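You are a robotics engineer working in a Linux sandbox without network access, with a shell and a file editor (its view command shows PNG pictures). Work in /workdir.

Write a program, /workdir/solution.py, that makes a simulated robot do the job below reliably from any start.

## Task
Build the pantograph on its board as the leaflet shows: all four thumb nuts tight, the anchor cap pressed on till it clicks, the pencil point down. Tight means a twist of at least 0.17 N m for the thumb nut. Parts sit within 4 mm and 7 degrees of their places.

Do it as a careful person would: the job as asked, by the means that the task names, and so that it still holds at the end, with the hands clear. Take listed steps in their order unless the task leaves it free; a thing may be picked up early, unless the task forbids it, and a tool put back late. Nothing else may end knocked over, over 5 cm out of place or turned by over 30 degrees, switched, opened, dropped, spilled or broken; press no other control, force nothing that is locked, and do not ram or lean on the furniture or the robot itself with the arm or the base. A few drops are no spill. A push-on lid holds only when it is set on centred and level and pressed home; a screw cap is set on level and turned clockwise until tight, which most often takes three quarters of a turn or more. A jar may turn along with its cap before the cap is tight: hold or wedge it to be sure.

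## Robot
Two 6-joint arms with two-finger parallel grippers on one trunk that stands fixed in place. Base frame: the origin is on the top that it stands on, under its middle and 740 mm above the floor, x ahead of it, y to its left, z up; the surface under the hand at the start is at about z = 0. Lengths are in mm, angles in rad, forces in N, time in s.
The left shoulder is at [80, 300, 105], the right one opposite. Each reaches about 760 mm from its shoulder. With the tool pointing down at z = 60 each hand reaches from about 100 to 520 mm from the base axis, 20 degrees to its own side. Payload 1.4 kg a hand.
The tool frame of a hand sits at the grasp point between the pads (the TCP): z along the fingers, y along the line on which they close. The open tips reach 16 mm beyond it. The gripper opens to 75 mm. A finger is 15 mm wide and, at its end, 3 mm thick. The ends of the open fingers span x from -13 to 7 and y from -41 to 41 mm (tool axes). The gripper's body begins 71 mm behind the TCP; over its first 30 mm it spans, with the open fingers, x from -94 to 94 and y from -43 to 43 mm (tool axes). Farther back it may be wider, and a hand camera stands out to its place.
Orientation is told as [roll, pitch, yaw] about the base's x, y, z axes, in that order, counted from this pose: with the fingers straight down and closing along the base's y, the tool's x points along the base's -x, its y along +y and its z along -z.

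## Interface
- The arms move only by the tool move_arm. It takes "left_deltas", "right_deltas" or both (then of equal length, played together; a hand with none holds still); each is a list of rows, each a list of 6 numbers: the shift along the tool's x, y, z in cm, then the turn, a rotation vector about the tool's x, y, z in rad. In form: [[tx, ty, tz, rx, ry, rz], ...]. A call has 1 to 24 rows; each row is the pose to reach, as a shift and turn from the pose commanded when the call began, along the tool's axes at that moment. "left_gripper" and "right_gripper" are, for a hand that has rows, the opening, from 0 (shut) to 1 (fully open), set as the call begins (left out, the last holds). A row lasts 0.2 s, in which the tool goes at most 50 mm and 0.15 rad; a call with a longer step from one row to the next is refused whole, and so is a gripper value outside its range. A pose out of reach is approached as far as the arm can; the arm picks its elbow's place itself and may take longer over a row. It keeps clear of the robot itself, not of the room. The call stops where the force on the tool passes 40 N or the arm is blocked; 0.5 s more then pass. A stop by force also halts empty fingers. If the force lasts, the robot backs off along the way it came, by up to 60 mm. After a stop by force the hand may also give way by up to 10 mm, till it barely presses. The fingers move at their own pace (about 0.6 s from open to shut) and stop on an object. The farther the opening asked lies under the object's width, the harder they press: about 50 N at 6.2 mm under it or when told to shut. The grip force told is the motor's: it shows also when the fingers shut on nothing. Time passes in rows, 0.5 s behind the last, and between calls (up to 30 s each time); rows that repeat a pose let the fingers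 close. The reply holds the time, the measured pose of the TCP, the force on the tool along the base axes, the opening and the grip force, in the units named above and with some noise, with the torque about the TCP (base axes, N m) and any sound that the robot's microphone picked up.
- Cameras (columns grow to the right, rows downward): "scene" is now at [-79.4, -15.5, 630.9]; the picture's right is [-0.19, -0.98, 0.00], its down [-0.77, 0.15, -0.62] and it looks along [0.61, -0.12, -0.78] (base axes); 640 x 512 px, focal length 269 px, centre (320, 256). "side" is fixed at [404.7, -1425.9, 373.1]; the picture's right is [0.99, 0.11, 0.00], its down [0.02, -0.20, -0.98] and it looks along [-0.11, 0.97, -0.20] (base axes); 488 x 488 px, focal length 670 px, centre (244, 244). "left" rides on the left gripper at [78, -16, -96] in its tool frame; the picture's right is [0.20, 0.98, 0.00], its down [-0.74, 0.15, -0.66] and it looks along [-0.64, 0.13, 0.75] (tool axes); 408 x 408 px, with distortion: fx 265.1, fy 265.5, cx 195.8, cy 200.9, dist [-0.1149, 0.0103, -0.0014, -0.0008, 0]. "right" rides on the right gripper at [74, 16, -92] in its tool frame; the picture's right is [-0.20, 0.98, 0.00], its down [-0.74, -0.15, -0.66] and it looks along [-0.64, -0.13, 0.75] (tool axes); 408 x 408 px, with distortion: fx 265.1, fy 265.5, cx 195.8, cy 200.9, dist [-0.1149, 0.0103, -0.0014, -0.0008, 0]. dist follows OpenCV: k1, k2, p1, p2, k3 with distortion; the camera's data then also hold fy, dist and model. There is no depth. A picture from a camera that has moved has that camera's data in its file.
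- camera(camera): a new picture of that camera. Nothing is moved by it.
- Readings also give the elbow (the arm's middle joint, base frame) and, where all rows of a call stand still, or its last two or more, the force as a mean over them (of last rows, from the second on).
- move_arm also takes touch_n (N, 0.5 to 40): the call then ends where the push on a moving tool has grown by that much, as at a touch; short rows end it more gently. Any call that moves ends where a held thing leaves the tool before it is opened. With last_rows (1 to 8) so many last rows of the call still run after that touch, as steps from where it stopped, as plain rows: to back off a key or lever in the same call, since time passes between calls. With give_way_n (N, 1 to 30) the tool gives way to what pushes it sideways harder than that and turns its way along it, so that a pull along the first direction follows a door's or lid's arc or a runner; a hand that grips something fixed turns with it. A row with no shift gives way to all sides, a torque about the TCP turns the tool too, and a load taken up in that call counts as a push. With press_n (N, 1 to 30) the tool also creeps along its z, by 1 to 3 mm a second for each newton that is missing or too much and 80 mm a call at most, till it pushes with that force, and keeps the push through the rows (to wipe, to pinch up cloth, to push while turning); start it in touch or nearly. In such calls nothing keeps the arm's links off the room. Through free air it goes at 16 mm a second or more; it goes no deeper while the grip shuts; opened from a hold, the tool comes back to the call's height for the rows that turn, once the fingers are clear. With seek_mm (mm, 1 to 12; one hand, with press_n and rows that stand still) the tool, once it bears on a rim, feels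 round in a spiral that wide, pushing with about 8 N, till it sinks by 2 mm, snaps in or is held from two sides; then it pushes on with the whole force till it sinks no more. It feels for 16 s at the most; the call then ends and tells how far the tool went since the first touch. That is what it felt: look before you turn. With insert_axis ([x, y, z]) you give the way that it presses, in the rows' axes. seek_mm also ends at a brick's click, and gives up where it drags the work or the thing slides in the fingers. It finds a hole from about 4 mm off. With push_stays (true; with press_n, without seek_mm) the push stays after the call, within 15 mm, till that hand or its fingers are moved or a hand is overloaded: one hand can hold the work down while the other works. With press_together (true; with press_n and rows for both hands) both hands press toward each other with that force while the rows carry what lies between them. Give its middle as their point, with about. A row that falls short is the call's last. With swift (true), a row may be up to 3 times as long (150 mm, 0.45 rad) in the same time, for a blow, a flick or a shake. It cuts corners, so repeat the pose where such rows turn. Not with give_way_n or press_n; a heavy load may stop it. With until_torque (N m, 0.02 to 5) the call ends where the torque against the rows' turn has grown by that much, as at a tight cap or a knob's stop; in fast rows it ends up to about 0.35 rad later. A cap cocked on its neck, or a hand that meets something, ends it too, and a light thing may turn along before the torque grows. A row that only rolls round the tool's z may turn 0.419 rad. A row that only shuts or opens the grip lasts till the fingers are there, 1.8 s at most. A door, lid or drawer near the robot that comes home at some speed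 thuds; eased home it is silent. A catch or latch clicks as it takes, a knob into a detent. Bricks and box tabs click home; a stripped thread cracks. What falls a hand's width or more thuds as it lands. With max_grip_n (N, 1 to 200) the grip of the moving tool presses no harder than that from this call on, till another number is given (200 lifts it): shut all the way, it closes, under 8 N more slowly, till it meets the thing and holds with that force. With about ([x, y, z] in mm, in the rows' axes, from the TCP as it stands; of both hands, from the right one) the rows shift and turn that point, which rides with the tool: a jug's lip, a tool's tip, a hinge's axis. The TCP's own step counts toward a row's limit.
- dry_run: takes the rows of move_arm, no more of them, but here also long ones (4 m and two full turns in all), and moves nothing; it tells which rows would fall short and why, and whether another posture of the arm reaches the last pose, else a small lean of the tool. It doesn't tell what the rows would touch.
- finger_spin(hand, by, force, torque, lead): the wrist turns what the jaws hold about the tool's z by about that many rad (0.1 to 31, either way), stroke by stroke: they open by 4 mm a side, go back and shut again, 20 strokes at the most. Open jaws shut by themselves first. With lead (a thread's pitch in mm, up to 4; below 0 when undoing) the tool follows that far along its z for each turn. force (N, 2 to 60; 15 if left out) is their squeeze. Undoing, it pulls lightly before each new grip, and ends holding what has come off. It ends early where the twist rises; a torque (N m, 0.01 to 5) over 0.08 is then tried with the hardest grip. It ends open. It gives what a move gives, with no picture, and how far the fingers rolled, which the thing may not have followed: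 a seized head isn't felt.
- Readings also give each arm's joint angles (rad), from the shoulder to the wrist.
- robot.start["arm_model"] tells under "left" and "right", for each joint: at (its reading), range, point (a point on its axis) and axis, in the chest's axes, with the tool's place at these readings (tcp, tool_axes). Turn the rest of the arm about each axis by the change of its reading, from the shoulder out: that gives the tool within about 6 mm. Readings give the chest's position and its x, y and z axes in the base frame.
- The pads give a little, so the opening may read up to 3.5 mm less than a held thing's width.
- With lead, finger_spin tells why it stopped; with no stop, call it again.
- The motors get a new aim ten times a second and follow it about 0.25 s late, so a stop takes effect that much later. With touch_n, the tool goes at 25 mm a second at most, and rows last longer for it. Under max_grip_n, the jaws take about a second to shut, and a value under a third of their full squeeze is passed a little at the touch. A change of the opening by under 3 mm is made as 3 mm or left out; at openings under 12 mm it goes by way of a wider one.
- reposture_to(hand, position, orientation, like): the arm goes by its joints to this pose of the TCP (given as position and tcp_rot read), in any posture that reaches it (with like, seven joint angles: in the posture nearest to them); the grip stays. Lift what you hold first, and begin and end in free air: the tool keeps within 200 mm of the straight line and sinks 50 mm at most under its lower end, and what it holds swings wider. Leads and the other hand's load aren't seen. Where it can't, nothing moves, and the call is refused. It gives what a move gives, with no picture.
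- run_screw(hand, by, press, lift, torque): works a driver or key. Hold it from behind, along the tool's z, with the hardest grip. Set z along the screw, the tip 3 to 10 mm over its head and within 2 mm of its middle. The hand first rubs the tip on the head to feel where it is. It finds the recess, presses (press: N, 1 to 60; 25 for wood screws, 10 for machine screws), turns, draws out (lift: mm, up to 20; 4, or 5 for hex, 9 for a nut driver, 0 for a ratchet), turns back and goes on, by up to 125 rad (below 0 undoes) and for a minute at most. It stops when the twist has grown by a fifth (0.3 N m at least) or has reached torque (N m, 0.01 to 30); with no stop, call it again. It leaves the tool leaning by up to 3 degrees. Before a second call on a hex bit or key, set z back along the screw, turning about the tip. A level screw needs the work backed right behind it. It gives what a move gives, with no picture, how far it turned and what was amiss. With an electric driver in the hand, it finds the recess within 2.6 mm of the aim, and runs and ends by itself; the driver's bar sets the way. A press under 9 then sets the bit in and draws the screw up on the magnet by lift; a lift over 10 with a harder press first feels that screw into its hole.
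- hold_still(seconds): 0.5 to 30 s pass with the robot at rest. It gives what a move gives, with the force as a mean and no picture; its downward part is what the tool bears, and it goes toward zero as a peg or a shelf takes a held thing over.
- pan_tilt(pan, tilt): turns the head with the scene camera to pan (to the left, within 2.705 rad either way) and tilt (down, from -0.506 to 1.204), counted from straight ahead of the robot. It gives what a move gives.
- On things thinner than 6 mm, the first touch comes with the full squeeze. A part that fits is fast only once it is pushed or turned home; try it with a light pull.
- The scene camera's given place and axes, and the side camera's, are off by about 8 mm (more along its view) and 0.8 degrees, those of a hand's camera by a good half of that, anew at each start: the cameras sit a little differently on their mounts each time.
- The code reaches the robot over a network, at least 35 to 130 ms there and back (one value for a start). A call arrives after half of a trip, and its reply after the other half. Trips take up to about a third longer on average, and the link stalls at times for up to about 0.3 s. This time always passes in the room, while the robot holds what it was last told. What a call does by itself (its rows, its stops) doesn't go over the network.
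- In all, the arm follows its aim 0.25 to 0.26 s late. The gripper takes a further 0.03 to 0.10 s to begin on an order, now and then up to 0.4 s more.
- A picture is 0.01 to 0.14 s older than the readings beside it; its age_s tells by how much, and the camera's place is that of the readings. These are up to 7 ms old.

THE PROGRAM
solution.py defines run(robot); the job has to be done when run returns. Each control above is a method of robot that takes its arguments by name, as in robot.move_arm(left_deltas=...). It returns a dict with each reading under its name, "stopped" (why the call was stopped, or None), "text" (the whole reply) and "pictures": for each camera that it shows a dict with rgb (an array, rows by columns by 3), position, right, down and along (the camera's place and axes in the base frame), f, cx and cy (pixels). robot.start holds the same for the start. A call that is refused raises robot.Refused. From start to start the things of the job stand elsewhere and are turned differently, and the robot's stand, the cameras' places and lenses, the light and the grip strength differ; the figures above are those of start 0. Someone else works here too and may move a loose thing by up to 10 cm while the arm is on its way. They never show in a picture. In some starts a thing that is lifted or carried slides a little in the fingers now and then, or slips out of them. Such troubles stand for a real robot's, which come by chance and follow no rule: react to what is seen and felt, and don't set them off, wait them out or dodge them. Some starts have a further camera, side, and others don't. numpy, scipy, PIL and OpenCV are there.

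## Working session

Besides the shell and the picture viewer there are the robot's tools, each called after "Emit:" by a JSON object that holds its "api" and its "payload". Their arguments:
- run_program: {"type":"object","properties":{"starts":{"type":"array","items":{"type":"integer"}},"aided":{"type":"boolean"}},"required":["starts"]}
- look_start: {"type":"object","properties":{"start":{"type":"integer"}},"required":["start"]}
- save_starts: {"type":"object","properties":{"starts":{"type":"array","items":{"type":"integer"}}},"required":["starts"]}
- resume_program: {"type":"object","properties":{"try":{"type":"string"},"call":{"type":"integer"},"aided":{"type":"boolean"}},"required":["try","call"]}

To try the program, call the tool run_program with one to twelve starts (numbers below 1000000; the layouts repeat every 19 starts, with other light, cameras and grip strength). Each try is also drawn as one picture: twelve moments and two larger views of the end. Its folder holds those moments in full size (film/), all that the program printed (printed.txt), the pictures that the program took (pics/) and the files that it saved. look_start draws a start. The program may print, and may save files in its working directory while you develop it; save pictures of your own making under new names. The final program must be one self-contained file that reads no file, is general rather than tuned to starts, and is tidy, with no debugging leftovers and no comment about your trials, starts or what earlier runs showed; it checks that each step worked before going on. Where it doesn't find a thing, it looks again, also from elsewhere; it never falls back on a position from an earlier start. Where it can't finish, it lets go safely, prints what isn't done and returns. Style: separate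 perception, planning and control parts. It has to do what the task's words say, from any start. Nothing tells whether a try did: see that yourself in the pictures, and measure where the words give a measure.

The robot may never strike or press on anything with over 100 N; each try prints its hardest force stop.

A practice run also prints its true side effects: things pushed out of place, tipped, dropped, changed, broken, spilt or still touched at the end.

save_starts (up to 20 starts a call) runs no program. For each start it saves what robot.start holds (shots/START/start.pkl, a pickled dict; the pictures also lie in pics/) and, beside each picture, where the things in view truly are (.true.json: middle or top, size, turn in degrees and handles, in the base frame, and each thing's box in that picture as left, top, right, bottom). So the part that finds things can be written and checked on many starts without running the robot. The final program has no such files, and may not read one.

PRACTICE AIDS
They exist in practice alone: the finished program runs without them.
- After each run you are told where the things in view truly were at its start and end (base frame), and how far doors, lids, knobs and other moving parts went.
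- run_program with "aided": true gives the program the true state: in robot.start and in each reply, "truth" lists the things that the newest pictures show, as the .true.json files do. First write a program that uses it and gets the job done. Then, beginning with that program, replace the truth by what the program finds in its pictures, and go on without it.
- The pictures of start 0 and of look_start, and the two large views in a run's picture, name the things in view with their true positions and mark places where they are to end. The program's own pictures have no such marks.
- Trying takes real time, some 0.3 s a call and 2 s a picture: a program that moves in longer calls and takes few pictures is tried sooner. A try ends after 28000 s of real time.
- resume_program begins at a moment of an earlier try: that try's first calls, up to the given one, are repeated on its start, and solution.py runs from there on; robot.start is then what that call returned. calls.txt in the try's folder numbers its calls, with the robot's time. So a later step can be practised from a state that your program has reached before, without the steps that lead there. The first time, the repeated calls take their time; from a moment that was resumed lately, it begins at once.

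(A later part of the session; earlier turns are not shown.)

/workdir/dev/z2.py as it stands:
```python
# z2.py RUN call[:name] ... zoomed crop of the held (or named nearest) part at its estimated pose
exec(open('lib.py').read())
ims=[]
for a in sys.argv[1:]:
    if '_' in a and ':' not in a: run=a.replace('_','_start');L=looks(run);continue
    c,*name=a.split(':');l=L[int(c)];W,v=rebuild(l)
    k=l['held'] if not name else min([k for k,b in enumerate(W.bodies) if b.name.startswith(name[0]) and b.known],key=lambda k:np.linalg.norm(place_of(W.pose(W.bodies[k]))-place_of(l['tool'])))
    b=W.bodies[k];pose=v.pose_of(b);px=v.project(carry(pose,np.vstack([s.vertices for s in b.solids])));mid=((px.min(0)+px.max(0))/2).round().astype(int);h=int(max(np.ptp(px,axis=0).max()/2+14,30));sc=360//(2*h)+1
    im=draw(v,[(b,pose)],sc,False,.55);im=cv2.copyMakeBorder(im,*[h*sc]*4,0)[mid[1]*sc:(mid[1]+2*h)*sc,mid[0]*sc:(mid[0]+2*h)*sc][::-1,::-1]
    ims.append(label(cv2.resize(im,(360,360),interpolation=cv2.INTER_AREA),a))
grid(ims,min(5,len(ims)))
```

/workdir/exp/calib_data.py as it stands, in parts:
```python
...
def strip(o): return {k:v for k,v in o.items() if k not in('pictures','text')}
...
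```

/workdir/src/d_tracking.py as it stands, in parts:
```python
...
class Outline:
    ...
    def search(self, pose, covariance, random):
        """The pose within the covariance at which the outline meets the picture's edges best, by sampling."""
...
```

```bash
cd /workdir/dev; python3 z2.py 041_81 640:thumb 646 649 664 680 691 && ./lg 041_81 1260 1420 'line up|drift|found|twist|CHECK|guesses|look|offset|sunk' 150 | head -30; cat ../src/h_control.py | head -120
```

```text
1266.7 c732 grip check [-0.26 0.03 0.11 1.64 5.43 -0.97] true-est [ 3.3 -4.1] low 21.0/25.5 tilt 10/10
1270.6 c734 set down true-est [ 2.6 -4.3] low -1.0/3.0 tilt 9/9
1285.9 c741 ADOPTED thumb nut true-est [ 2.2 -0.6] low 0.0/-0.0 tilt 0/0
1285.9 c741 PLAN thumb nut cost 3.3 take 1.1 direct 3.3 left final grip [-1.25 0. 19.59] lean -6 q [-1.34 0.59 -0.13 -0.54 -0.06 -0.26] [-0.32 0.66 -0
1302.7 c750 before grip true-est [ 1.6 -1.5] low 0.0/0.2 tilt 0/0
1305.1 c752 gripped 23.8 60.4
1305.1 c752 in hand [ 0.61 -0.69 0.27 2.48 4.91 2.51]
1307.1 c754 grip check [-0.16 -0.01 0.3 0.2 -3.44 -2.12] true-est [ 1.4 -1.5] low 14.0/14.7 tilt 1/0
1317.2 c758 grip check [ 0. 0. -0. 0. 0.02 -0.02] true-est [0.1 1.9] low 65.0/71.2 tilt 1/1
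1337.5 c783 SETBACK the thumb nut could not be lined up
1347.6 c787 MOVED thumb nut [-3.67 -0.51 -3.78 -0.9 6.5 -0.01]
1347.6 c787 grip check [-2.02 -0.37 -2.39 -4.44 12.13 25.41] true-est [ 2.7 -3.8] low 17.0/20.0 tilt 1/1
1351.2 c789 set down true-est [ 2.4 -3. ] low 0.0/2.8 tilt 0/0
1368.1 c797 ADOPTED thumb nut true-est [ 0.3 -1. ] low 18.0/18.1 tilt 0/0
1368.1 c797 PLAN thumb nut cost 5.1 take 2.9 direct 5.1 left final grip [-1.25 0. 19.59] lean -6 q [-1.03 0.84 -0.61 -0.3 -0.04 -0.06] [-0.33 0.66 -0.
1381.5 c807 before grip true-est [ 0.7 -1. ] low 18.0/18.2 tilt 0/0
1384.1 c809 gripped 22.4 60.3
1384.1 c809 in hand [-0.74 -0.17 -0.64 5.53 -2.17 -1.02]
1386.3 c811 grip check [ -0.1 -0.04 0.19 4.25 -5.88 -40.47] true-est [ 1.5 -1.3] low 39.0/39.8 tilt 1/1
1393.7 c814 grip check [ -0.07 -0.02 0.24 -2.22 -10.72 19.57] true-est [1. 2.3] low 67.0/68.5 tilt 1/1
1414.9 c829 SEATED thumb nut [ 0.07 -0.08 5.73 -2.71 3.81 0. ] true-est [0. 0.1] low 50.0/50.5 tilt 0/0
1414.9 c829 STROKE left 195.0 [-0.32 0.64 -0.4 -0.23 0.08 1.32]


# ======================================================================================================
# Control: soft joints with friction
# ======================================================================================================

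ROW_TIME, MOST_ROWS, ROW_SHIFT, ROW_TURN = 0.2, 24, 48.0, 0.145
FAST, STEADY, SLOW = 190.0, 60.0, 25.0
JOINT_LAG = np.array([0.06, 0.05, 0.05, 0.14, 0.14, 0.14])
STIFFNESS = np.array([80.0, 80.0, 80.0, 10.0, 10.0, 10.0])
PULSE_GAIN = np.array([0.2, 0.6, 0.47, 0.35, 0.37, 0.36])
THREAD_LEAD = 1.25


def friction_band(joints):
    """How far the command has to lead each joint, upward and downward, to make it move."""
    out = 2.64 * np.sin(joints[1]) - 0.8
    middle, half = np.array([0, 0, -3, 0, 0, 0]), np.array([5, 18 + 4.5 * out, 18, 17, 15, 14])
    return (middle + half) * MRAD, (middle - half) * MRAD


def pulse_for(joints, change):
    """How far one row has to swing out to leave each joint moved by a few mrad."""
    out = 2.64 * np.sin(joints[1]) - 0.8
    up, down = np.array([10, 28.5 + 8.6 * out, 23, 12, 20, 17]), -np.array([10, 37 + 10 * out, 27, 24, 27, 24])
    return np.where(np.abs(change) < 0.3 * MRAD, 0, np.where(change > 0, up, down) * MRAD + change / PULSE_GAIN)


def eased(angle, step):
    """The angle row by row, as much of it as one call can take, with gentle ends."""
    count = min(int(angle / step) + 1, MOST_ROWS - 2)
    return np.cumsum(np.r_[0.5, np.ones(count - 1), 0.5]) * min(step, angle / count)


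class Hand:
    """One arm. Poses given to it are true ones. aim is what the motors were last told; a stop changes that for both
    arms, and it is then not known."""

    def __init__(self, robot, world, name):
        self.robot, self.world, self.name = robot, world, name
        start = robot.start
        self.model = world.add_arm(name, joints_for(name, read_pose(start, name)))
        mount = inverse(read_pose(start, name)) @ camera_pose(start['pictures'][name])
        self.camera = world.add('camera', [], self.model, mount, spread(3.7, 3.7, 4, 0.005, 0.005, 0.005))
        self.fingers = [world.add('finger', finger_solids(side), self.model, np.eye(4)) for side in (1, -1)]
        self.palm = world.add('palm', palm_solids(), self.model, np.eye(4))
        self.aim, self.held, self.other, self.parked, self.finger_looks = None, None, None, False, 0
        self.stiction, self.clicked = np.zeros((2, 6)), False
        self.note(start)

    @property
    def joints(self):
        return self.model.joints

    @property
    def tool(self):
        return self.model.tool()

    def note(self, reply):
        self.reply, self.width = reply, reply[self.name + '_gripper_width']
        self.squeeze = reply[self.name + '_grasp_force']
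        self.listen(reply)
        self.world.arm_moved(self.name, joints_for(self.name, read_pose(reply, self.name)))
        for finger, side in zip(self.fingers, (1, -1)):
            finger.pose = shift(0, side * self.width / 2, 0)

    def listen(self, reply):
        self.clicked |= any(sound in reply.get('text', '').partition('heard')[2] for sound in ('snap', 'click'))
        if 'heard' in reply.get('text', ''): say('HEARD', reply['text'].partition('heard')[2][:60])  # DEV

    def call(self, control, **arguments):
        try:
            self.note(control(**arguments))
        except self.robot.Refused as refusal:
            self.aim = self.other.aim = None
            raise Setback(f'a move of the {self.name} arm was refused: {refusal}')

    def synchronise(self):
        """Tells the motors the pose that they read, so that the command is known again."""
        self.aim = self.joints.clip(JOINT_LOW + 0.01, JOINT_HIGH - 0.01)
        pose = forward(self.name, self.aim)[0]
        angles = Rotation.from_matrix((pose @ DOWN)[:3, :3]).as_euler('xyz')
        self.call(self.robot.reposture_to, hand=self.name, position=place_of(pose).tolist(), orientation=angles.tolist())

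    def send(self, aims, width=None, **options):
        """Plays joint commands, one a row; a step too long for a row takes several. True if a stop that was asked
        for has ended it."""
        if self.aim is None:
            self.synchronise()
        rows, last = [], self.aim
        for aim in np.clip(aims, JOINT_LOW + 0.004, JOINT_HIGH - 0.004):
            step = twist_of(inverse(forward(self.name, last)[0]) @ forward(self.name, aim)[0])
            count = int(max(np.linalg.norm(step[:3]) / ROW_SHIFT, np.linalg.norm(step[3:]) / ROW_TURN)) + 1
            rows += list(np.linspace(last, aim, count + (count > 1) + 1)[1:])
            last = aim
        if width is not None:
            options[self.name + '_gripper'] = float(np.clip(width / OPEN_WIDTH, 0, 1))
        for chunk in np.array_split(rows, -(-len(rows) // MOST_ROWS)):
            back = inverse(forward(self.name, self.aim)[0])
            deltas = [(twist_of(back @ forward(self.name, aim)[0]) * [0.1, 0.1, 0.1, 1, 1, 1]).tolist() for aim in chunk]
            before = self.joints.copy(), self.aim  # DEV
            self.call(self.robot.move_arm, **{self.name + '_deltas': deltas}, **options)
            self.aim = chunk[-1]
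            log_move(self, before, chunk)  # DEV
            if 'as far as the arm can' in self.reply['text']: say('SHORT', [line for line in self.reply['text'].splitlines() if 'as far as' in line], chunk[-1])  # DEV
            stop = self.reply['stopped']
            if stop or 'as far as the arm can' in self.reply['text']:
                self.aim = self.other.aim = None
                if not stop:
                    raise OutOfReach(f'the {self.name} arm has fallen short')
                if 'until_torque' in options and 'torque' in stop:
                    return True
                raise Setback(f'the {self.name} arm was stopped: {stop}')
        return False

    def leading(self, path):
        """The commands under which the joints follow a path in spite of their friction and lag."""
        path = np.array(path)
        steps = np.diff(np.vstack([self.joints, path]), axis=0)
        way = np.clip(np.cumsum(steps, 0) - np.cumsum(np.vstack([np.zeros((3, 6)), steps]), 0)[:-3], -1, 1)
```

View /workdir/tmp/s.png

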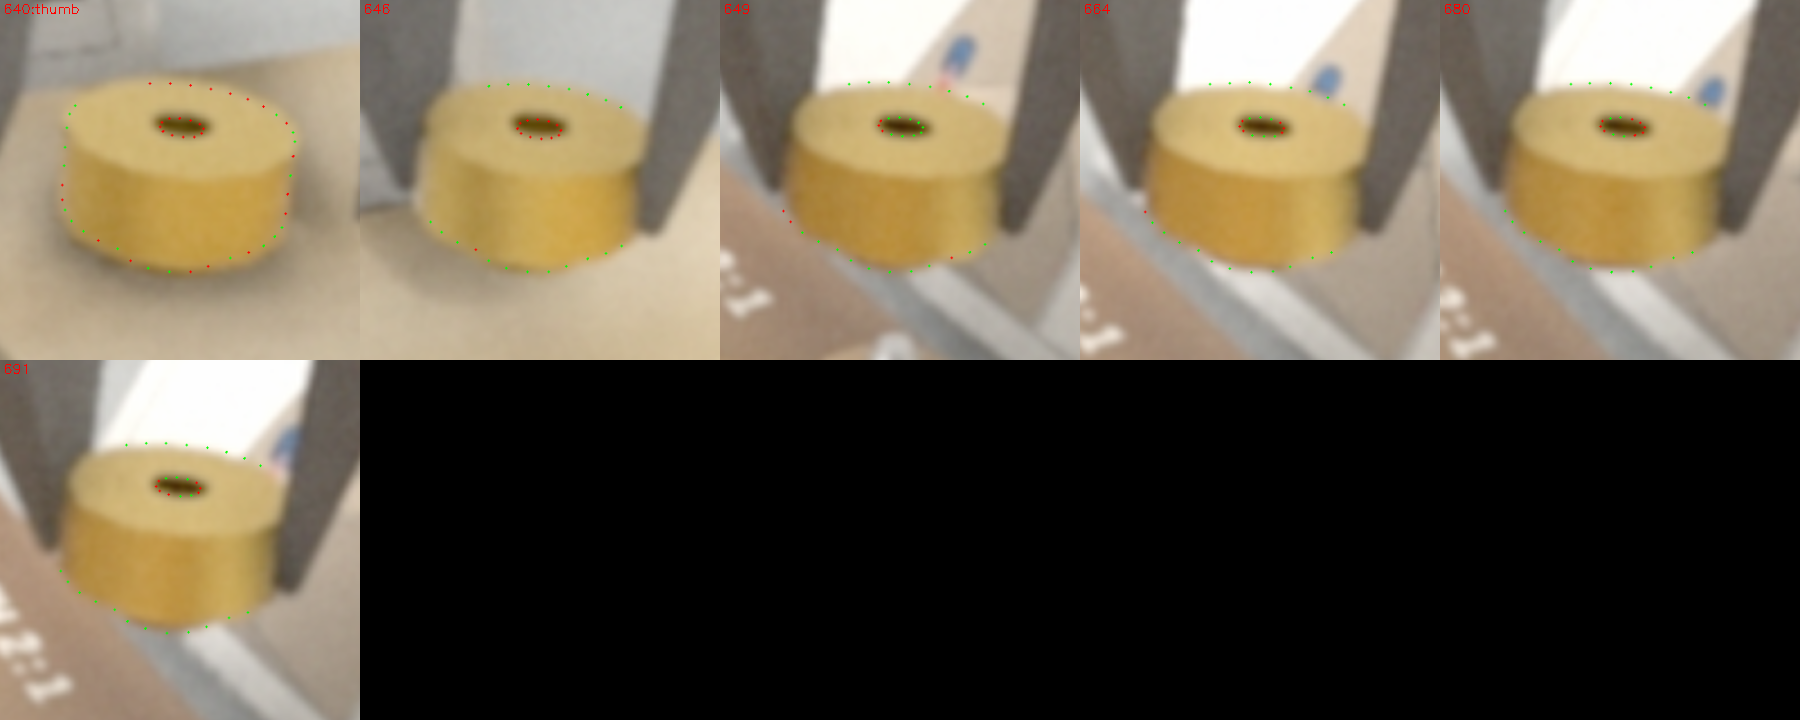

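```bash
cd /workdir/dev; cat > x7.py <<'EOF'
import glob,re,os
for run in sorted(glob.glob('/workdir/runs/03[2-9]_*')+glob.glob('/workdir/runs/04*_*')):
    if not os.path.exists(run+'/log.txt'): continue
    L=[re.sub(r'\s+',' ',l.replace('np.float64','')).strip() for l in open(run+'/log.txt')]
    for k,l in enumerate(L):
        if 'MOVED' in l and 'board' not in l:
            nxt=[x for x in L[k:k+4] if 'grip check' in x]
            if not nxt: continue
            prev=[x for x in L[:k] if 'true-est' in x][-1];notin=any('NOT IN' in x for x in L[k-3:k])
            print(os.path.basename(run).replace('start',''),l.split()[1],' '.join(l.split()[3:5])[:11],'AFTERPUSH' if notin else '',nxt[0].split('grip check')[1].replace('true-est','=>'),'| was',prev.split('true-est')[1])
EOF
python3 x7.py | cut -c1-190
```

```text
033_3 c321 thumb nut   [-3.89 -0.18 4.57 -4.75 57.18 -0.43] => [3.3 1.9] low 45.0/49.3 tilt 1/3 | was  [-0. 0.4] low 38.0/38.0 tilt 1/0
034_17 c238 plain long   [-1.25 0.08 -4.32 4.99 3.49 0.23] => [ 1. -0.8] low 69.0/68.7 tilt 0/0 | was  [-0.2 0.8] low 42.0/41.6 tilt 1/1
039_57 c747 thumb nut   [ 0.09 0.87 -8.11 35.09 -29.45 48.56] => [0.1 1. ] low 15.0/23.2 tilt 178/177 | was  [0.5 0.4] low 0.0/-0.0 tilt 180/180
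039_65 c83 black pivot   [ 2.71 -0.3 6.13 4.22 -127.9 34.14] => [ 0.1 -1.7] low 29.0/34.0 tilt 1/7 | was  [ 0.1 -0.1] low 13.0/13.0 tilt 0/0
041_79 c63 black pivot AFTERPUSH  [ -2.25 -2.04 -5.44 -39.57 101.26 276.14] => [ 4.5 -4.6] low 47.0/44.6 tilt 4/11 | was  [ 2.5 -2.7] low 11.0/14.2 tilt 4/4
041_79 c89 black pivot AFTERPUSH  [ -4.87 -0.82 -6.39 -63.2 239.61 -181.99] => [ 3.8 -5.7] low 53.0/42.6 tilt 5/16 | was  [ 3. -3.6] low 19.0/16.7 tilt 5/2
041_79 c103 black pivot AFTERPUSH  [ 10.21 5.8 6.05 107.72 -206.03 -7.3 ] => [-1.8 7.6] low 59.0/55.6 tilt 20/12 | was  [ 2.3 -1.6] low 19.0/10.6 tilt 20/3
041_81 c649 thumb nut   [-4.83 -0.41 2.61 -7.92 4.68 6.95] => [2.4 4.2] low 69.0/71.4 tilt 2/1 | was  [ 0.4 -0.1] low 36.0/35.3 tilt 0/1
041_81 c787 thumb nut   [-2.02 -0.37 -2.39 -4.44 12.13 25.41] => [ 2.7 -3.8] low 17.0/20.0 tilt 1/1 | was  [0.2 1.4] low 51.0/56.3 tilt 1/0
```

```bash
cd /workdir/dev; cat > x8.py <<'EOF'
import glob,re,os,numpy as np
def te(l):
    m=re.search(r'true-est \[(.*?)\] low (\S+)/(\S+) tilt (\S+)/(\S+)',l)
    return np.r_[np.array(m[1].split(),float),float(m[2])-float(m[3]),float(m[4])-float(m[5])] if m else None
n=0
for run in sorted(glob.glob('/workdir/runs/03[2-9]_*')+glob.glob('/workdir/runs/04*_*')):
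    if not os.path.exists(run+'/log.txt'): continue
    L=[re.sub(r'\s+',' ',l.replace('np.float64','')).strip() for l in open(run+'/log.txt')]
    last=None;name=''
    for k,l in enumerate(L):
        if ' PLAN ' in l: name=' '.join(l.split()[3:5])+' lean '+l.split('lean')[1].split()[0]
        if 'before grip' in l: last=te(l)
        if 'grip check' in l and te(l) is not None and last is not None:
            n+=1;d=np.array(l.split('[')[1].split(']')[0].split(),float);e=te(l)
            if np.linalg.norm((e-last)[:3])>3.5 or np.linalg.norm(d[:3])>2: print(os.path.basename(run).replace('start',''),l.split()[1],name,'NOTIN'*any('NOT IN' in x for x in L[k-3:k]),'upd',d[:3],d[3:].round(),'err',last.round(1),'->',e.round(1))
            last=e
print(n)
EOF
python3 x8.py | cut -c1-190
```

```text
032_0 c760 thumb nut lean -144  upd [-0.08 -0.22 -0.  ] [-3.  3. -5.] err [ 0.6  1.  -0.9 -1. ] -> [-0.  -3.1 -1.7  0. ]
032_0 c1239 pencil cost lean -6  upd [ 3.77 -0.68  0.26] [-10. -50.  73.] err [ 0.4 -0.1  0.  -1. ] -> [-0.3  0.6 -0.2  0. ]
032_1 c96 black pivot lean 10  upd [0.84 0.48 0.57] [  6. -12. -13.] err [-1.2 -1.4  2.5  0. ] -> [ 2.  -1.4 -0.2  0. ]
032_1 c424 thumb nut lean -30  upd [ 0.39 -0.14 -0.24] [-5.  9.  8.] err [ 4.6 -8.  -3.4  1. ] -> [ 5.1  3.  -2.2  0. ]
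032_1 c474 thumb nut lean 132  upd [ 0.14 -0.   -0.07] [ 0.  0. -0.] err [   2.    -1.1   -5.6 -155. ] -> [  1.2  -4.9  -3.6 -55. ]
032_1 c1162 thumb nut lean -54  upd [ 0.22  0.13 -0.09] [ 5. -9. -3.] err [-1.   0.6 -4.7  0. ] -> [ -5.  148.4  -1.7   0. ]
032_1 c1202 thumb nut lean -0  upd [-0.18  0.07  0.14] [-1. 16.  1.] err [-28.6  19.    3.3  -1. ] -> [ 34.1 -24.6  -3.8   4. ]
032_12 c37 black pivot lean -0  upd [-0.27 -0.24  0.23] [-3.  2. -4.] err [ 5.   0.3 -0.4  0. ] -> [-0.4 -0.   2.8 -1. ]
032_17 c312 socket bar lean -0  upd [-0.99 -0.26  3.24] [ 1. 38.  4.] err [-0.   1.6  0.7  2. ] -> [-0.1 -0.3  1.5  0. ]
032_3 c51 black pivot lean 16  upd [1.95 1.49 0.25] [ 20. -16.  24.] err [-0.4  0.5  0.7  0. ] -> [-0.8  0.3  1.7  0. ]
032_3 c1277 pencil cost lean -12  upd [ 3.87 -0.74  0.38] [-12. -54.  49.] err [ 1.1 -0.6 -0.4  0. ] -> [-0.5  0.7 -1.2 -1. ]
032_5 c1342 pencil cost lean -12  upd [ 4.22 -0.42 -0.17] [ -6. -60.  27.] err [-2.   1.3  0.7  0. ] -> [-2.2  0.2  0.5 -1. ]
033_12 c112 thumb nut lean -54  upd [0.12 0.06 0.16] [-8.  1.  6.] err [-1.7  0.1 -5.8  1. ] -> [ 0.9 -2.5 -2.3  1. ]
033_12 c320 thumb nut lean -0  upd [ 0.06 -0.02  0.04] [-0.  1. -0.] err [ 1.9 -1.8  0.1  1. ] -> [  0.1   0.7 -22.6   0. ]
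033_14 c156 thumb nut lean 48  upd [0. 0. 0.] [0. 0. 0.] err [10.3 10.6 -5.3  0. ] -> [ 6.9  7.4  7.4 -1. ]
033_2 c78 thumb nut lean -24  upd [-0.61 -0.04  0.44] [ 0. -1. -0.] err [ 0.4 -1.5  0.   0. ] -> [ 1.3  2.1 -0.8  0. ]
033_2 c137 thumb nut lean -0  upd [ 0.31  0.17 -0.09] [0. 9. 0.] err [ 1.2 -0.4  0.3  0. ] -> [  0.4  -0.  -20.7  -1. ]
033_2 c175 thumb nut lean -60  upd [0.53 0.09 0.31] [-5. -8.  3.] err [-0.3  1.1 -4.7 -3. ] -> [ 1.1 -1.1 -2.1 -4. ]
033_2 c264 anchor cap lean 54  upd [-0.02 -0.03  0.13] [-2. -4. -1.] err [-1.2  0.1 -3.6 -2. ] -> [ 1.9 -0.1 -1.8 -3. ]
033_3 c140 thumb nut lean -0  upd [-0.45 -0.12 -0.3 ] [-2.  5. -0.] err [ 0.1 -1.2 -0.6  1. ] -> [ 1.1  1.3 -3.3  0. ]
033_3 c321 thumb nut lean -0  upd [-3.89 -0.18  4.57] [-5. 57. -0.] err [-0.   0.4  0.   1. ] -> [ 3.3  1.9 -4.3 -2. ]
033_8 c153 thumb nut lean -30  upd [-0.5  -0.01  0.31] [-0.  9.  0.] err [-0.6  0.4 -6.8  3. ] -> [ 1.   1.3 -0.4  3. ]
033_9 c106 thumb nut lean -30  upd [-0.57 -0.07  0.25] [ 0. -1. -1.] err [ 1.6 -1.7 -0.3 -1. ] -> [ 1.7  2.6 -1.1  1. ]
034_17 c238 plain long lean -10  upd [-1.25  0.08 -4.32] [5. 3. 0.] err [-0.2  0.8  0.4  0. ] -> [ 1.  -0.8  0.3  0. ]
034_17 c496 thumb nut lean -18  upd [0.09 0.02 0.06] [-0. 14.  1.] err [-0.4  1.8 -1.4  1. ] -> [ 4.9  1.4 -2.7  1. ]
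035_1 c50 anchor cap lean -54  upd [0.04 0.04 0.22] [ 5. -8. -3.] err [-1.4 -1.4 -1.6  0. ] -> [ 1.7  0.5 -1.3  1. ]
035_2 c41 anchor cap lean 90  upd [ 0.01 -0.02  0.06] [-1.  2.  0.] err [ 0.2  0.2 -3.8 -1. ] -> [ 2.5  0.7 -6.4 -1. ]
035_2 c66 anchor cap lean 54  upd [0.07 0.03 0.25] [ 3. -5.  2.] err [ 2.7  0.1 -3.7 -2. ] -> [ 0.2 -1.1  0.5 -2. ]
037_12 c40 black pivot lean -0  upd [-0.03 -0.1   0.13] [ 0. -2. 29.] err [ 5.   0.4 -0.2  0. ] -> [-1.3  0.5  0.3  0. ]
037_12 c1133 thumb nut lean -54  upd [-0.02 -0.18 -0.15] [-6. -7.  4.] err [-2.6 -0.4 -7.3  4. ] -> [ 0.4 -1.9 -2.4  3. ]
037_12 c1386 pencil cost lean -6  upd [ 2.33 -0.54  0.1 ] [ -7. -31.  41.] err [ 0.1 -0.4 -0.8  0. ] -> [ 0.1  0.2 -0.8 -1. ]
037_14 c156 black pivot lean -0  upd [ 0.09 -0.04 -0.17] [-4. -0. -7.] err [  7.   -4.8 -17.3   1. ] -> [  5.9   6.8 -17.    1. ]
037_14 c208 black pivot lean -0  upd [-0.27  0.14 -0.33] [0. 4. 8.] err [  5.9   6.8 -17.    1. ] -> [  1.4   7.5 -16.2   1. ]
037_14 c1647 pencil cost lean -0  upd [ 2.24 -0.2   0.13] [ -2. -28.   8.] err [ 0.1  1.  -0.5 -1. ] -> [-0.2 -0.1 -0.3 -1. ]
037_17 c1275 anchor cap lean -18  upd [0.14 0.07 0.36] [ 2. -5. -4.] err [ 0.1  0.5 -0.2  1. ] -> [ 8.2 44.4 -1.9  7. ]
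037_17 c1340 pencil cost lean -6  upd [ 2.45 -0.64  0.2 ] [ -9. -32.  60.] err [-0.   0.4 -0.2 -1. ] -> [-1.   1.4  0.  -1. ]
037_2 c66 black pivot lean -0  upd [0.12 0.25 0.04] [  3.  -2. 166.] err [ 2.3 -0.2 -0.3  0. ] -> [-1.   0.6  0.8  0. ]
037_2 c1215 anchor cap lean 54  upd [-0.02 -0.03  0.22] [-2. -4. -1.] err [-1.2  0.5 -3.5 -2. ] -> [-0.  -2.1 -0.7 -3. ]
037_2 c1282 pencil cost lean -12  upd [ 3.27 -0.27  0.19] [ -4. -44.  13.] err [ 0.5 -0.7 -0.4 -1. ] -> [-1.2 -0.1 -0.3  1. ]
037_5 c1297 pencil cost lean -12  upd [ 3.37 -0.71  0.18] [-11. -44.  50.] err [-0.7 -0.3 -0.1  0. ] -> [-1.2  1.  -0.4  0. ]
037_9 c1347 pencil cost lean -6  upd [ 2.6  -0.77  0.36] [-10. -35.  68.] err [-0.6 -0.6  0.   0. ] -> [-1.6 -0.1 -0.4 -2. ]
039_57 c747 thumb nut lean -144  upd [ 0.09  0.87 -8.11] [ 35. -29.  49.] err [0.5 0.4 0.  0. ] -> [ 0.1  1.  -8.2  1. ]
039_58 c1387 pencil cost lean -6  upd [ 2.81 -0.4   0.19] [ -5. -39.  30.] err [ 0.2 -0.4 -0.1 -1. ] -> [-1.3 -0.2 -0.7  0. ]
039_61 c1029 thumb nut lean -24  upd [-0.54  0.01  0.06] [-8.  5. 15.] err [ 0.2 -0.  -5.8 -2. ] -> [-0.5  3.2 -1.8  0. ]
039_61 c1127 thumb nut lean -24 NOTIN upd [-0.22  0.05  0.14] [ 0.  4. -0.] err [-1.8  4.4 -2.7  0. ] -> [ 2.7  3.5 -4.6 -2. ]
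039_61 c1399 pencil cost lean -12  upd [ 3.02 -0.36  0.15] [ -5. -41.  23.] err [ 0.   1.  -0.5  0. ] -> [-1.4  0.1 -0.2 -2. ]
039_63 c278 socket bar lean -0  upd [-0.77 -0.06  1.07] [ 1. 15. -0.] err [0.9 0.7 1.4 0. ] -> [ 1.  -2.1 -0.7  1. ]
039_63 c806 thumb nut lean -0  upd [-0.24 -0.01  0.35] [ 2. -4. -0.] err [ 2.4 -0.3 -0.8  1. ] -> [-1.2  0.9 -1.3  0. ]
039_63 c1242 pencil cost lean -12  upd [ 3.29 -0.47  0.06] [ -7. -44.  33.] err [-0.6  0.3 -0.5  0. ] -> [-0.7  0.  -0.2 -1. ]
039_65 c83 black pivot lean 17  upd [ 2.71 -0.3   6.13] [   4. -128.   34.] err [ 0.1 -0.1  0.   0. ] -> [ 0.1 -1.7 -5.  -6. ]
039_65 c1229 thumb nut lean -36  upd [0.04 0.04 0.02] [ 5. -5. -6.] err [-1.6  0.8 -6.7  3. ] -> [ 0.1  0.3 -0.2  3. ]
039_65 c1496 pencil cost lean -6  upd [ 3.31 -0.44  0.34] [ -6. -41.  30.] err [-0.  -0.2 -0.4 -1. ] -> [-0.4  0.1 -0.6 -2. ]
039_67 c188 plain long lean -0  upd [-0.04  0.01 -0.27] [ 2. -1. -2.] err [-0.3  2.2 -1.4  0. ] -> [ 1.4 -1.3 -1.4  0. ]
039_67 c969 thumb nut lean -138  upd [2.56 0.04 0.05] [41.  9. 44.] err [ 1.2  2.9  0.3 -1. ] -> [-1.1 -2.3 -3.8 -1. ]
039_67 c1240 pencil cost lean -6  upd [ 2.71 -0.11  0.22] [ -1. -36.   1.] err [ 0.3 -0.2 -0.3 -1. ] -> [-1.1  0.  -0.3  1. ]
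039_68 c1235 pencil cost lean -6  upd [ 2.55 -0.48  0.13] [ -7. -32.  38.] err [ 0.3  0.1 -0.2 -1. ] -> [-0.3  0.8 -0.6  1. ]
039_70 c822 thumb nut lean -6  upd [-0.26  0.01  0.31] [ 1.  6. -5.] err [ 0.3 -1.3 -0.6  0. ] -> [-0.8  1.9 -1.5  0. ]
039_70 c1018 thumb nut lean -12  upd [-0.28 -0.02  0.2 ] [-4.  8. 12.] err [ 0.8  1.3 -7.1  1. ] -> [ 0.4  0.9 -0.3  0. ]
039_70 c1294 pencil cost lean -12  upd [ 3.66 -0.68  0.21] [-10. -49.  44.] err [ 0.2 -0.1 -0.5  0. ] -> [-1.6 -0.4 -0.4 -3. ]
039_72 c432 thumb nut lean -30  upd [-1.72 -0.08 -1.26] [ -1. -18.   1.] err [ 0.9 -0.3  0.5  1. ] -> [ 1.6  1.7 -1.6  0. ]
039_72 c1342 anchor cap lean -54  upd [-0.03  0.08  0.11] [11. -1. -8.] err [-0.9 -0.6 -3.7 -1. ] -> [ 0.3  1.3 -0.5 -2. ]
039_72 c1404 pencil cost lean -12  upd [ 3.56 -0.65  0.35] [-10. -50.  41.] err [ 0.5  0.2 -0.3 -1. ] -> [-0.6  0.6 -1.   0. ]
039_75 c1231 pencil cost lean -6  upd [ 2.68 -0.73  0.15] [-11. -37.  71.] err [ 0.1 -0.2 -0.1  0. ] -> [-1.6  0.3  0.   0. ]
041_76 c1243 pencil cost lean -0  upd [ 2.44 -0.29  0.13] [ -4. -31.   0.] err [ 0.4  0.3 -0.3 -1. ] -> [-0.9  0.2 -0.2  0. ]
041_77 c1338 pencil cost lean -6  upd [ 2.65 -0.44  0.05] [ -7. -32.  56.] err [ 0.1 -0.4 -0.3  0. ] -> [-0.9  0.9 -0.7  1. ]
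041_78 c1347 pencil cost lean -12  upd [ 3.9  -0.6   0.12] [ -9. -50.  40.] err [-0.1 -0.5 -0.1  0. ] -> [-1.9 -0.6  0.2 -2. ]
041_79 c48 black pivot lean 16  upd [ 0.2   0.12 -0.39] [-0.  0.  0.] err [-0.1  2.7  0.4  0. ] -> [ 2.3 -2.9 -3.3 -1. ]
041_79 c63 black pivot lean 16 NOTIN upd [-2.25 -2.04 -5.44] [-40. 101. 276.] err [ 2.3 -2.9 -3.3 -1. ] -> [ 4.5 -4.6  2.4 -7. ]
041_79 c89 black pivot lean 16 NOTIN upd [-4.87 -0.82 -6.39] [ -63.  240. -182.] err [ 2.4 -3.4  1.7  3. ] -> [  3.8  -5.7  10.4 -11. ]
041_79 c103 black pivot lean 16 NOTIN upd [10.21  5.8   6.05] [ 108. -206.   -7.] err [  3.8  -5.7  10.4 -11. ] -> [-1.8  7.6  3.4  8. ]
041_81 c649 thumb nut lean -30  upd [-4.83 -0.41  2.61] [-8.  5.  7.] err [ 0.4 -0.1  0.7 -1. ] -> [ 2.4  4.2 -2.4  1. ]
041_81 c732 thumb nut lean -30 NOTIN upd [-0.26  0.03  0.11] [ 2.  5. -1.] err [ 2.2  5.5 -2.5  1. ] -> [ 3.3 -4.1 -4.5  0. ]
041_81 c758 thumb nut lean -6  upd [ 0.  0. -0.] [ 0.  0. -0.] err [ 1.4 -1.5 -0.7  1. ] -> [ 0.1  1.9 -6.2  0. ]
041_81 c787 thumb nut lean -6  upd [-2.02 -0.37 -2.39] [-4. 12. 25.] err [ 0.1  1.9 -6.2  0. ] -> [ 2.7 -3.8 -3.   0. ]
041_81 c814 thumb nut lean -6  upd [-0.07 -0.02  0.24] [ -2. -11.  20.] err [ 1.5 -1.3 -0.8  0. ] -> [ 1.   2.3 -1.5  0. ]
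041_81 c1499 pencil cost lean -12  upd [ 4.3  -0.54  0.15] [ -8. -56.  35.] err [ 0.5 -0.3 -0.1 -1. ] -> [-1.6  0.7 -0.1  0. ]
041_85 c267 plain long lean -0  upd [-0.2   0.01  0.27] [ 1.  4. -2.] err [-0.2  1.7  0.8  1. ] -> [ 1.5 -1.3 -0.9  0. ]
041_85 c362 socket bar lean -0  upd [-0.25 -0.05  1.27] [ 3. 19.  1.] err [-0.8  0.8  3.  -1. ] -> [-0.2 -1.1 -0.3  0. ]
041_85 c1441 pencil cost lean -12  upd [ 3.31 -0.22 -0.03] [ -3. -44.  12.] err [-0.2 -0.  -0.3 -1. ] -> [-1.7 -0.8  0.   0. ]
041_86 c1353 pencil cost lean -6  upd [ 3.06 -0.95  0.09] [-15. -39. 133.] err [-0.1 -0.1 -0.2  0. ] -> [-1.2  0.3  0.1 -1. ]
041_88 c1508 pencil cost lean -6  upd [ 2.5  -0.24  0.2 ] [ -4. -33.  40.] err [-0.2  0.  -0.4  0. ] -> [-0.   0.4 -0.9  0. ]
041_90 c223 plain long lean -0  upd [-0.17  0.15 -0.49] [ 2. 11.  1.] err [0.4 1.4 0.2 0. ] -> [ 1.7  6.9 -1.4  0. ]
041_90 c1684 pencil cost lean -0  upd [ 2.24 -0.42  0.3 ] [ -5. -27.   0.] err [ 0.8 -0.9 -0.6  0. ] -> [-0.1 -0.3 -1.  -2. ]
041_92 c343 short bar lean 10  upd [ 0.05 -0.19  0.69] [-6. 15.  2.] err [  1.4   0.2   5.  -17. ] -> [-0.1  0.7 -1.6 16. ]
041_92 c1021 thumb nut lean -24  upd [-0.69  0.04  0.49] [-4.  9.  8.] err [-0.8  0.7 -8.4  1. ] -> [-0.4  0.9 -1.3  1. ]
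041_92 c1283 pencil cost lean -0  upd [ 2.21 -0.27  0.14] [ -3. -30.  -0.] err [-0.   1.1 -0.4  0. ] -> [-0.7  1.7 -1.   1. ]
041_93 c1244 pencil cost lean -6  upd [ 3.05 -0.54  0.12] [ -8. -37.  68.] err [-0.9 -0.2  0.   0. ] -> [-1.3  1.5  0.3  1. ]
1384
```

```bash
cd /workdir/dev; cat > x9.py <<'EOF'
import glob,re,os,collections
C=collections.Counter()
for run in sorted(glob.glob('/workdir/runs/039_*')+glob.glob('/workdir/runs/041_*')):
    L=[re.sub(r'\s+',' ',l).strip() for l in open(run+'/log.txt')]
    for k,l in enumerate(L):
        if 'grip check' in l:
            last=L[k-1].split(';')[-1].split(':')[-1].split();name=last[0].strip('!');C[name,last[0][0]=='!']+=1
            if last[0][0]=='!': print(os.path.basename(run),l.split()[1],*last,l.split('true-est')[-1])
print(sorted(C.items()))
EOF
python3 x9.py | cut -c1-150 | tail -42; python3 z2.py 041_81 754 758 787 && echo ok
```

```text
039_start57 c354 !thumb_nut 28 q0.52 d1.9/117  [-1.4 0.3] low 68.0/68.6 tilt 1/1
039_start57 c549 !thumb_nut 31 q0.53 d1.3/34  [-0.2 -1.4] low 38.0/38.6 tilt 0/0
039_start57 c1062 !thumb_nut 30 q0.51 d1.1/110  [ 0.1 -0.9] low 74.0/74.1 tilt 0/0
039_start61 c319 !socket_bar 50 q0.49 d0.2/5  [0.5 0.1] low 41.0/41.9 tilt 2/1
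039_start61 c597 !thumb_nut 29 q0.53 d0.6/44  [ 0.6 -0.5] low 37.0/38.3 tilt 1/1
039_start65 c460 !thumb_nut 30 q0.52 d1.4/113  [0.9 0.4] low 36.0/36.1 tilt 0/0
039_start65 c490 !thumb_nut 29 q0.50 d1.1/133  [-0.1 -0.1] low 75.0/75.5 tilt 0/0
039_start65 c1000 !thumb_nut 29 q0.33 d5.9/74  [ 2.5 -2.5] low 21.0/23.7 tilt 19/18
039_start67 c965 !thumb_nut 34 q0.20 d2.5/36  [1.2 2.9] low 20.0/19.7 tilt 179/180
039_start68 c954 !thumb_nut 28 q0.52 d0.7/57  [-0.3 -0.1] low 74.0/73.8 tilt 0/1
039_start70 c276 !socket_bar 44 q0.53 d0.6/5  [ 0.6 -0.1] low 42.0/41.6 tilt 1/1
039_start75 c71 !black_pivot 29 q0.50 d0.7/101  [-0.6 0.4] low 19.0/19.1 tilt 0/0
039_start75 c960 !thumb_nut 30 q0.55 d0.5/46  [-0.3 0.8] low 68.0/67.9 tilt 1/1
041_start76 c354 !thumb_nut 30 q0.55 d0.7/48  [-1.1 0. ] low 67.0/68.4 tilt 2/1
041_start78 c430 !thumb_nut 30 q0.55 d0.5/43  [-0.3 0.8] low 71.0/71.6 tilt 1/1
041_start78 c608 !thumb_nut 30 q0.55 d2.1/138  [ 0.1 -1.1] low 35.0/35.4 tilt 0/0
041_start79 c48 !black_pivot 12 q0.40 d2.3/71  [ 2.3 -2.9] low 48.0/51.3 tilt 0/1
041_start79 c75 !black_pivot 34 q0.51 d8.1/230  [ 2.4 -3.4] low 53.0/51.3 tilt 6/3
041_start81 c1020 !thumb_nut 30 q0.55 d0.4/29  [0.4 1.6] low 71.0/71.9 tilt 1/1
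041_start83 c557 !thumb_nut 27 q0.54 d1.1/85  [0.7 0. ] low 36.0/35.7 tilt 0/0
041_start83 c581 !thumb_nut 27 q0.53 d2.0/69  [-0.5 1.5] low 75.0/75.7 tilt 0/1
041_start83 c594 !thumb_nut 28 q0.48 d3.7/187  [-1.3 1.9] low 77.0/77.7 tilt 0/1
041_start85 c474 !thumb_nut 29 q0.54 d0.6/74  [ 0.1 -0.3] low 70.0/70.4 tilt 1/1
041_start86 c411 !thumb_nut 29 q0.54 d1.5/99  [0.5 0.6] low 75.0/74.8 tilt 0/0
041_start86 c811 !thumb_nut 30 q0.55 d0.8/69  [-0. -0.] low 34.0/34.0 tilt 1/1
041_start90 c712 !thumb_nut 28 q0.53 d1.0/115  [0.7 0.4] low 78.0/77.7 tilt 0/0
[(('anchor_cap', False), 82), (('black_pivot', False), 162), (('black_pivot', True), 3), (('pencil', False), 42), (('plain_long_bar', False), 46), (('
ok
```

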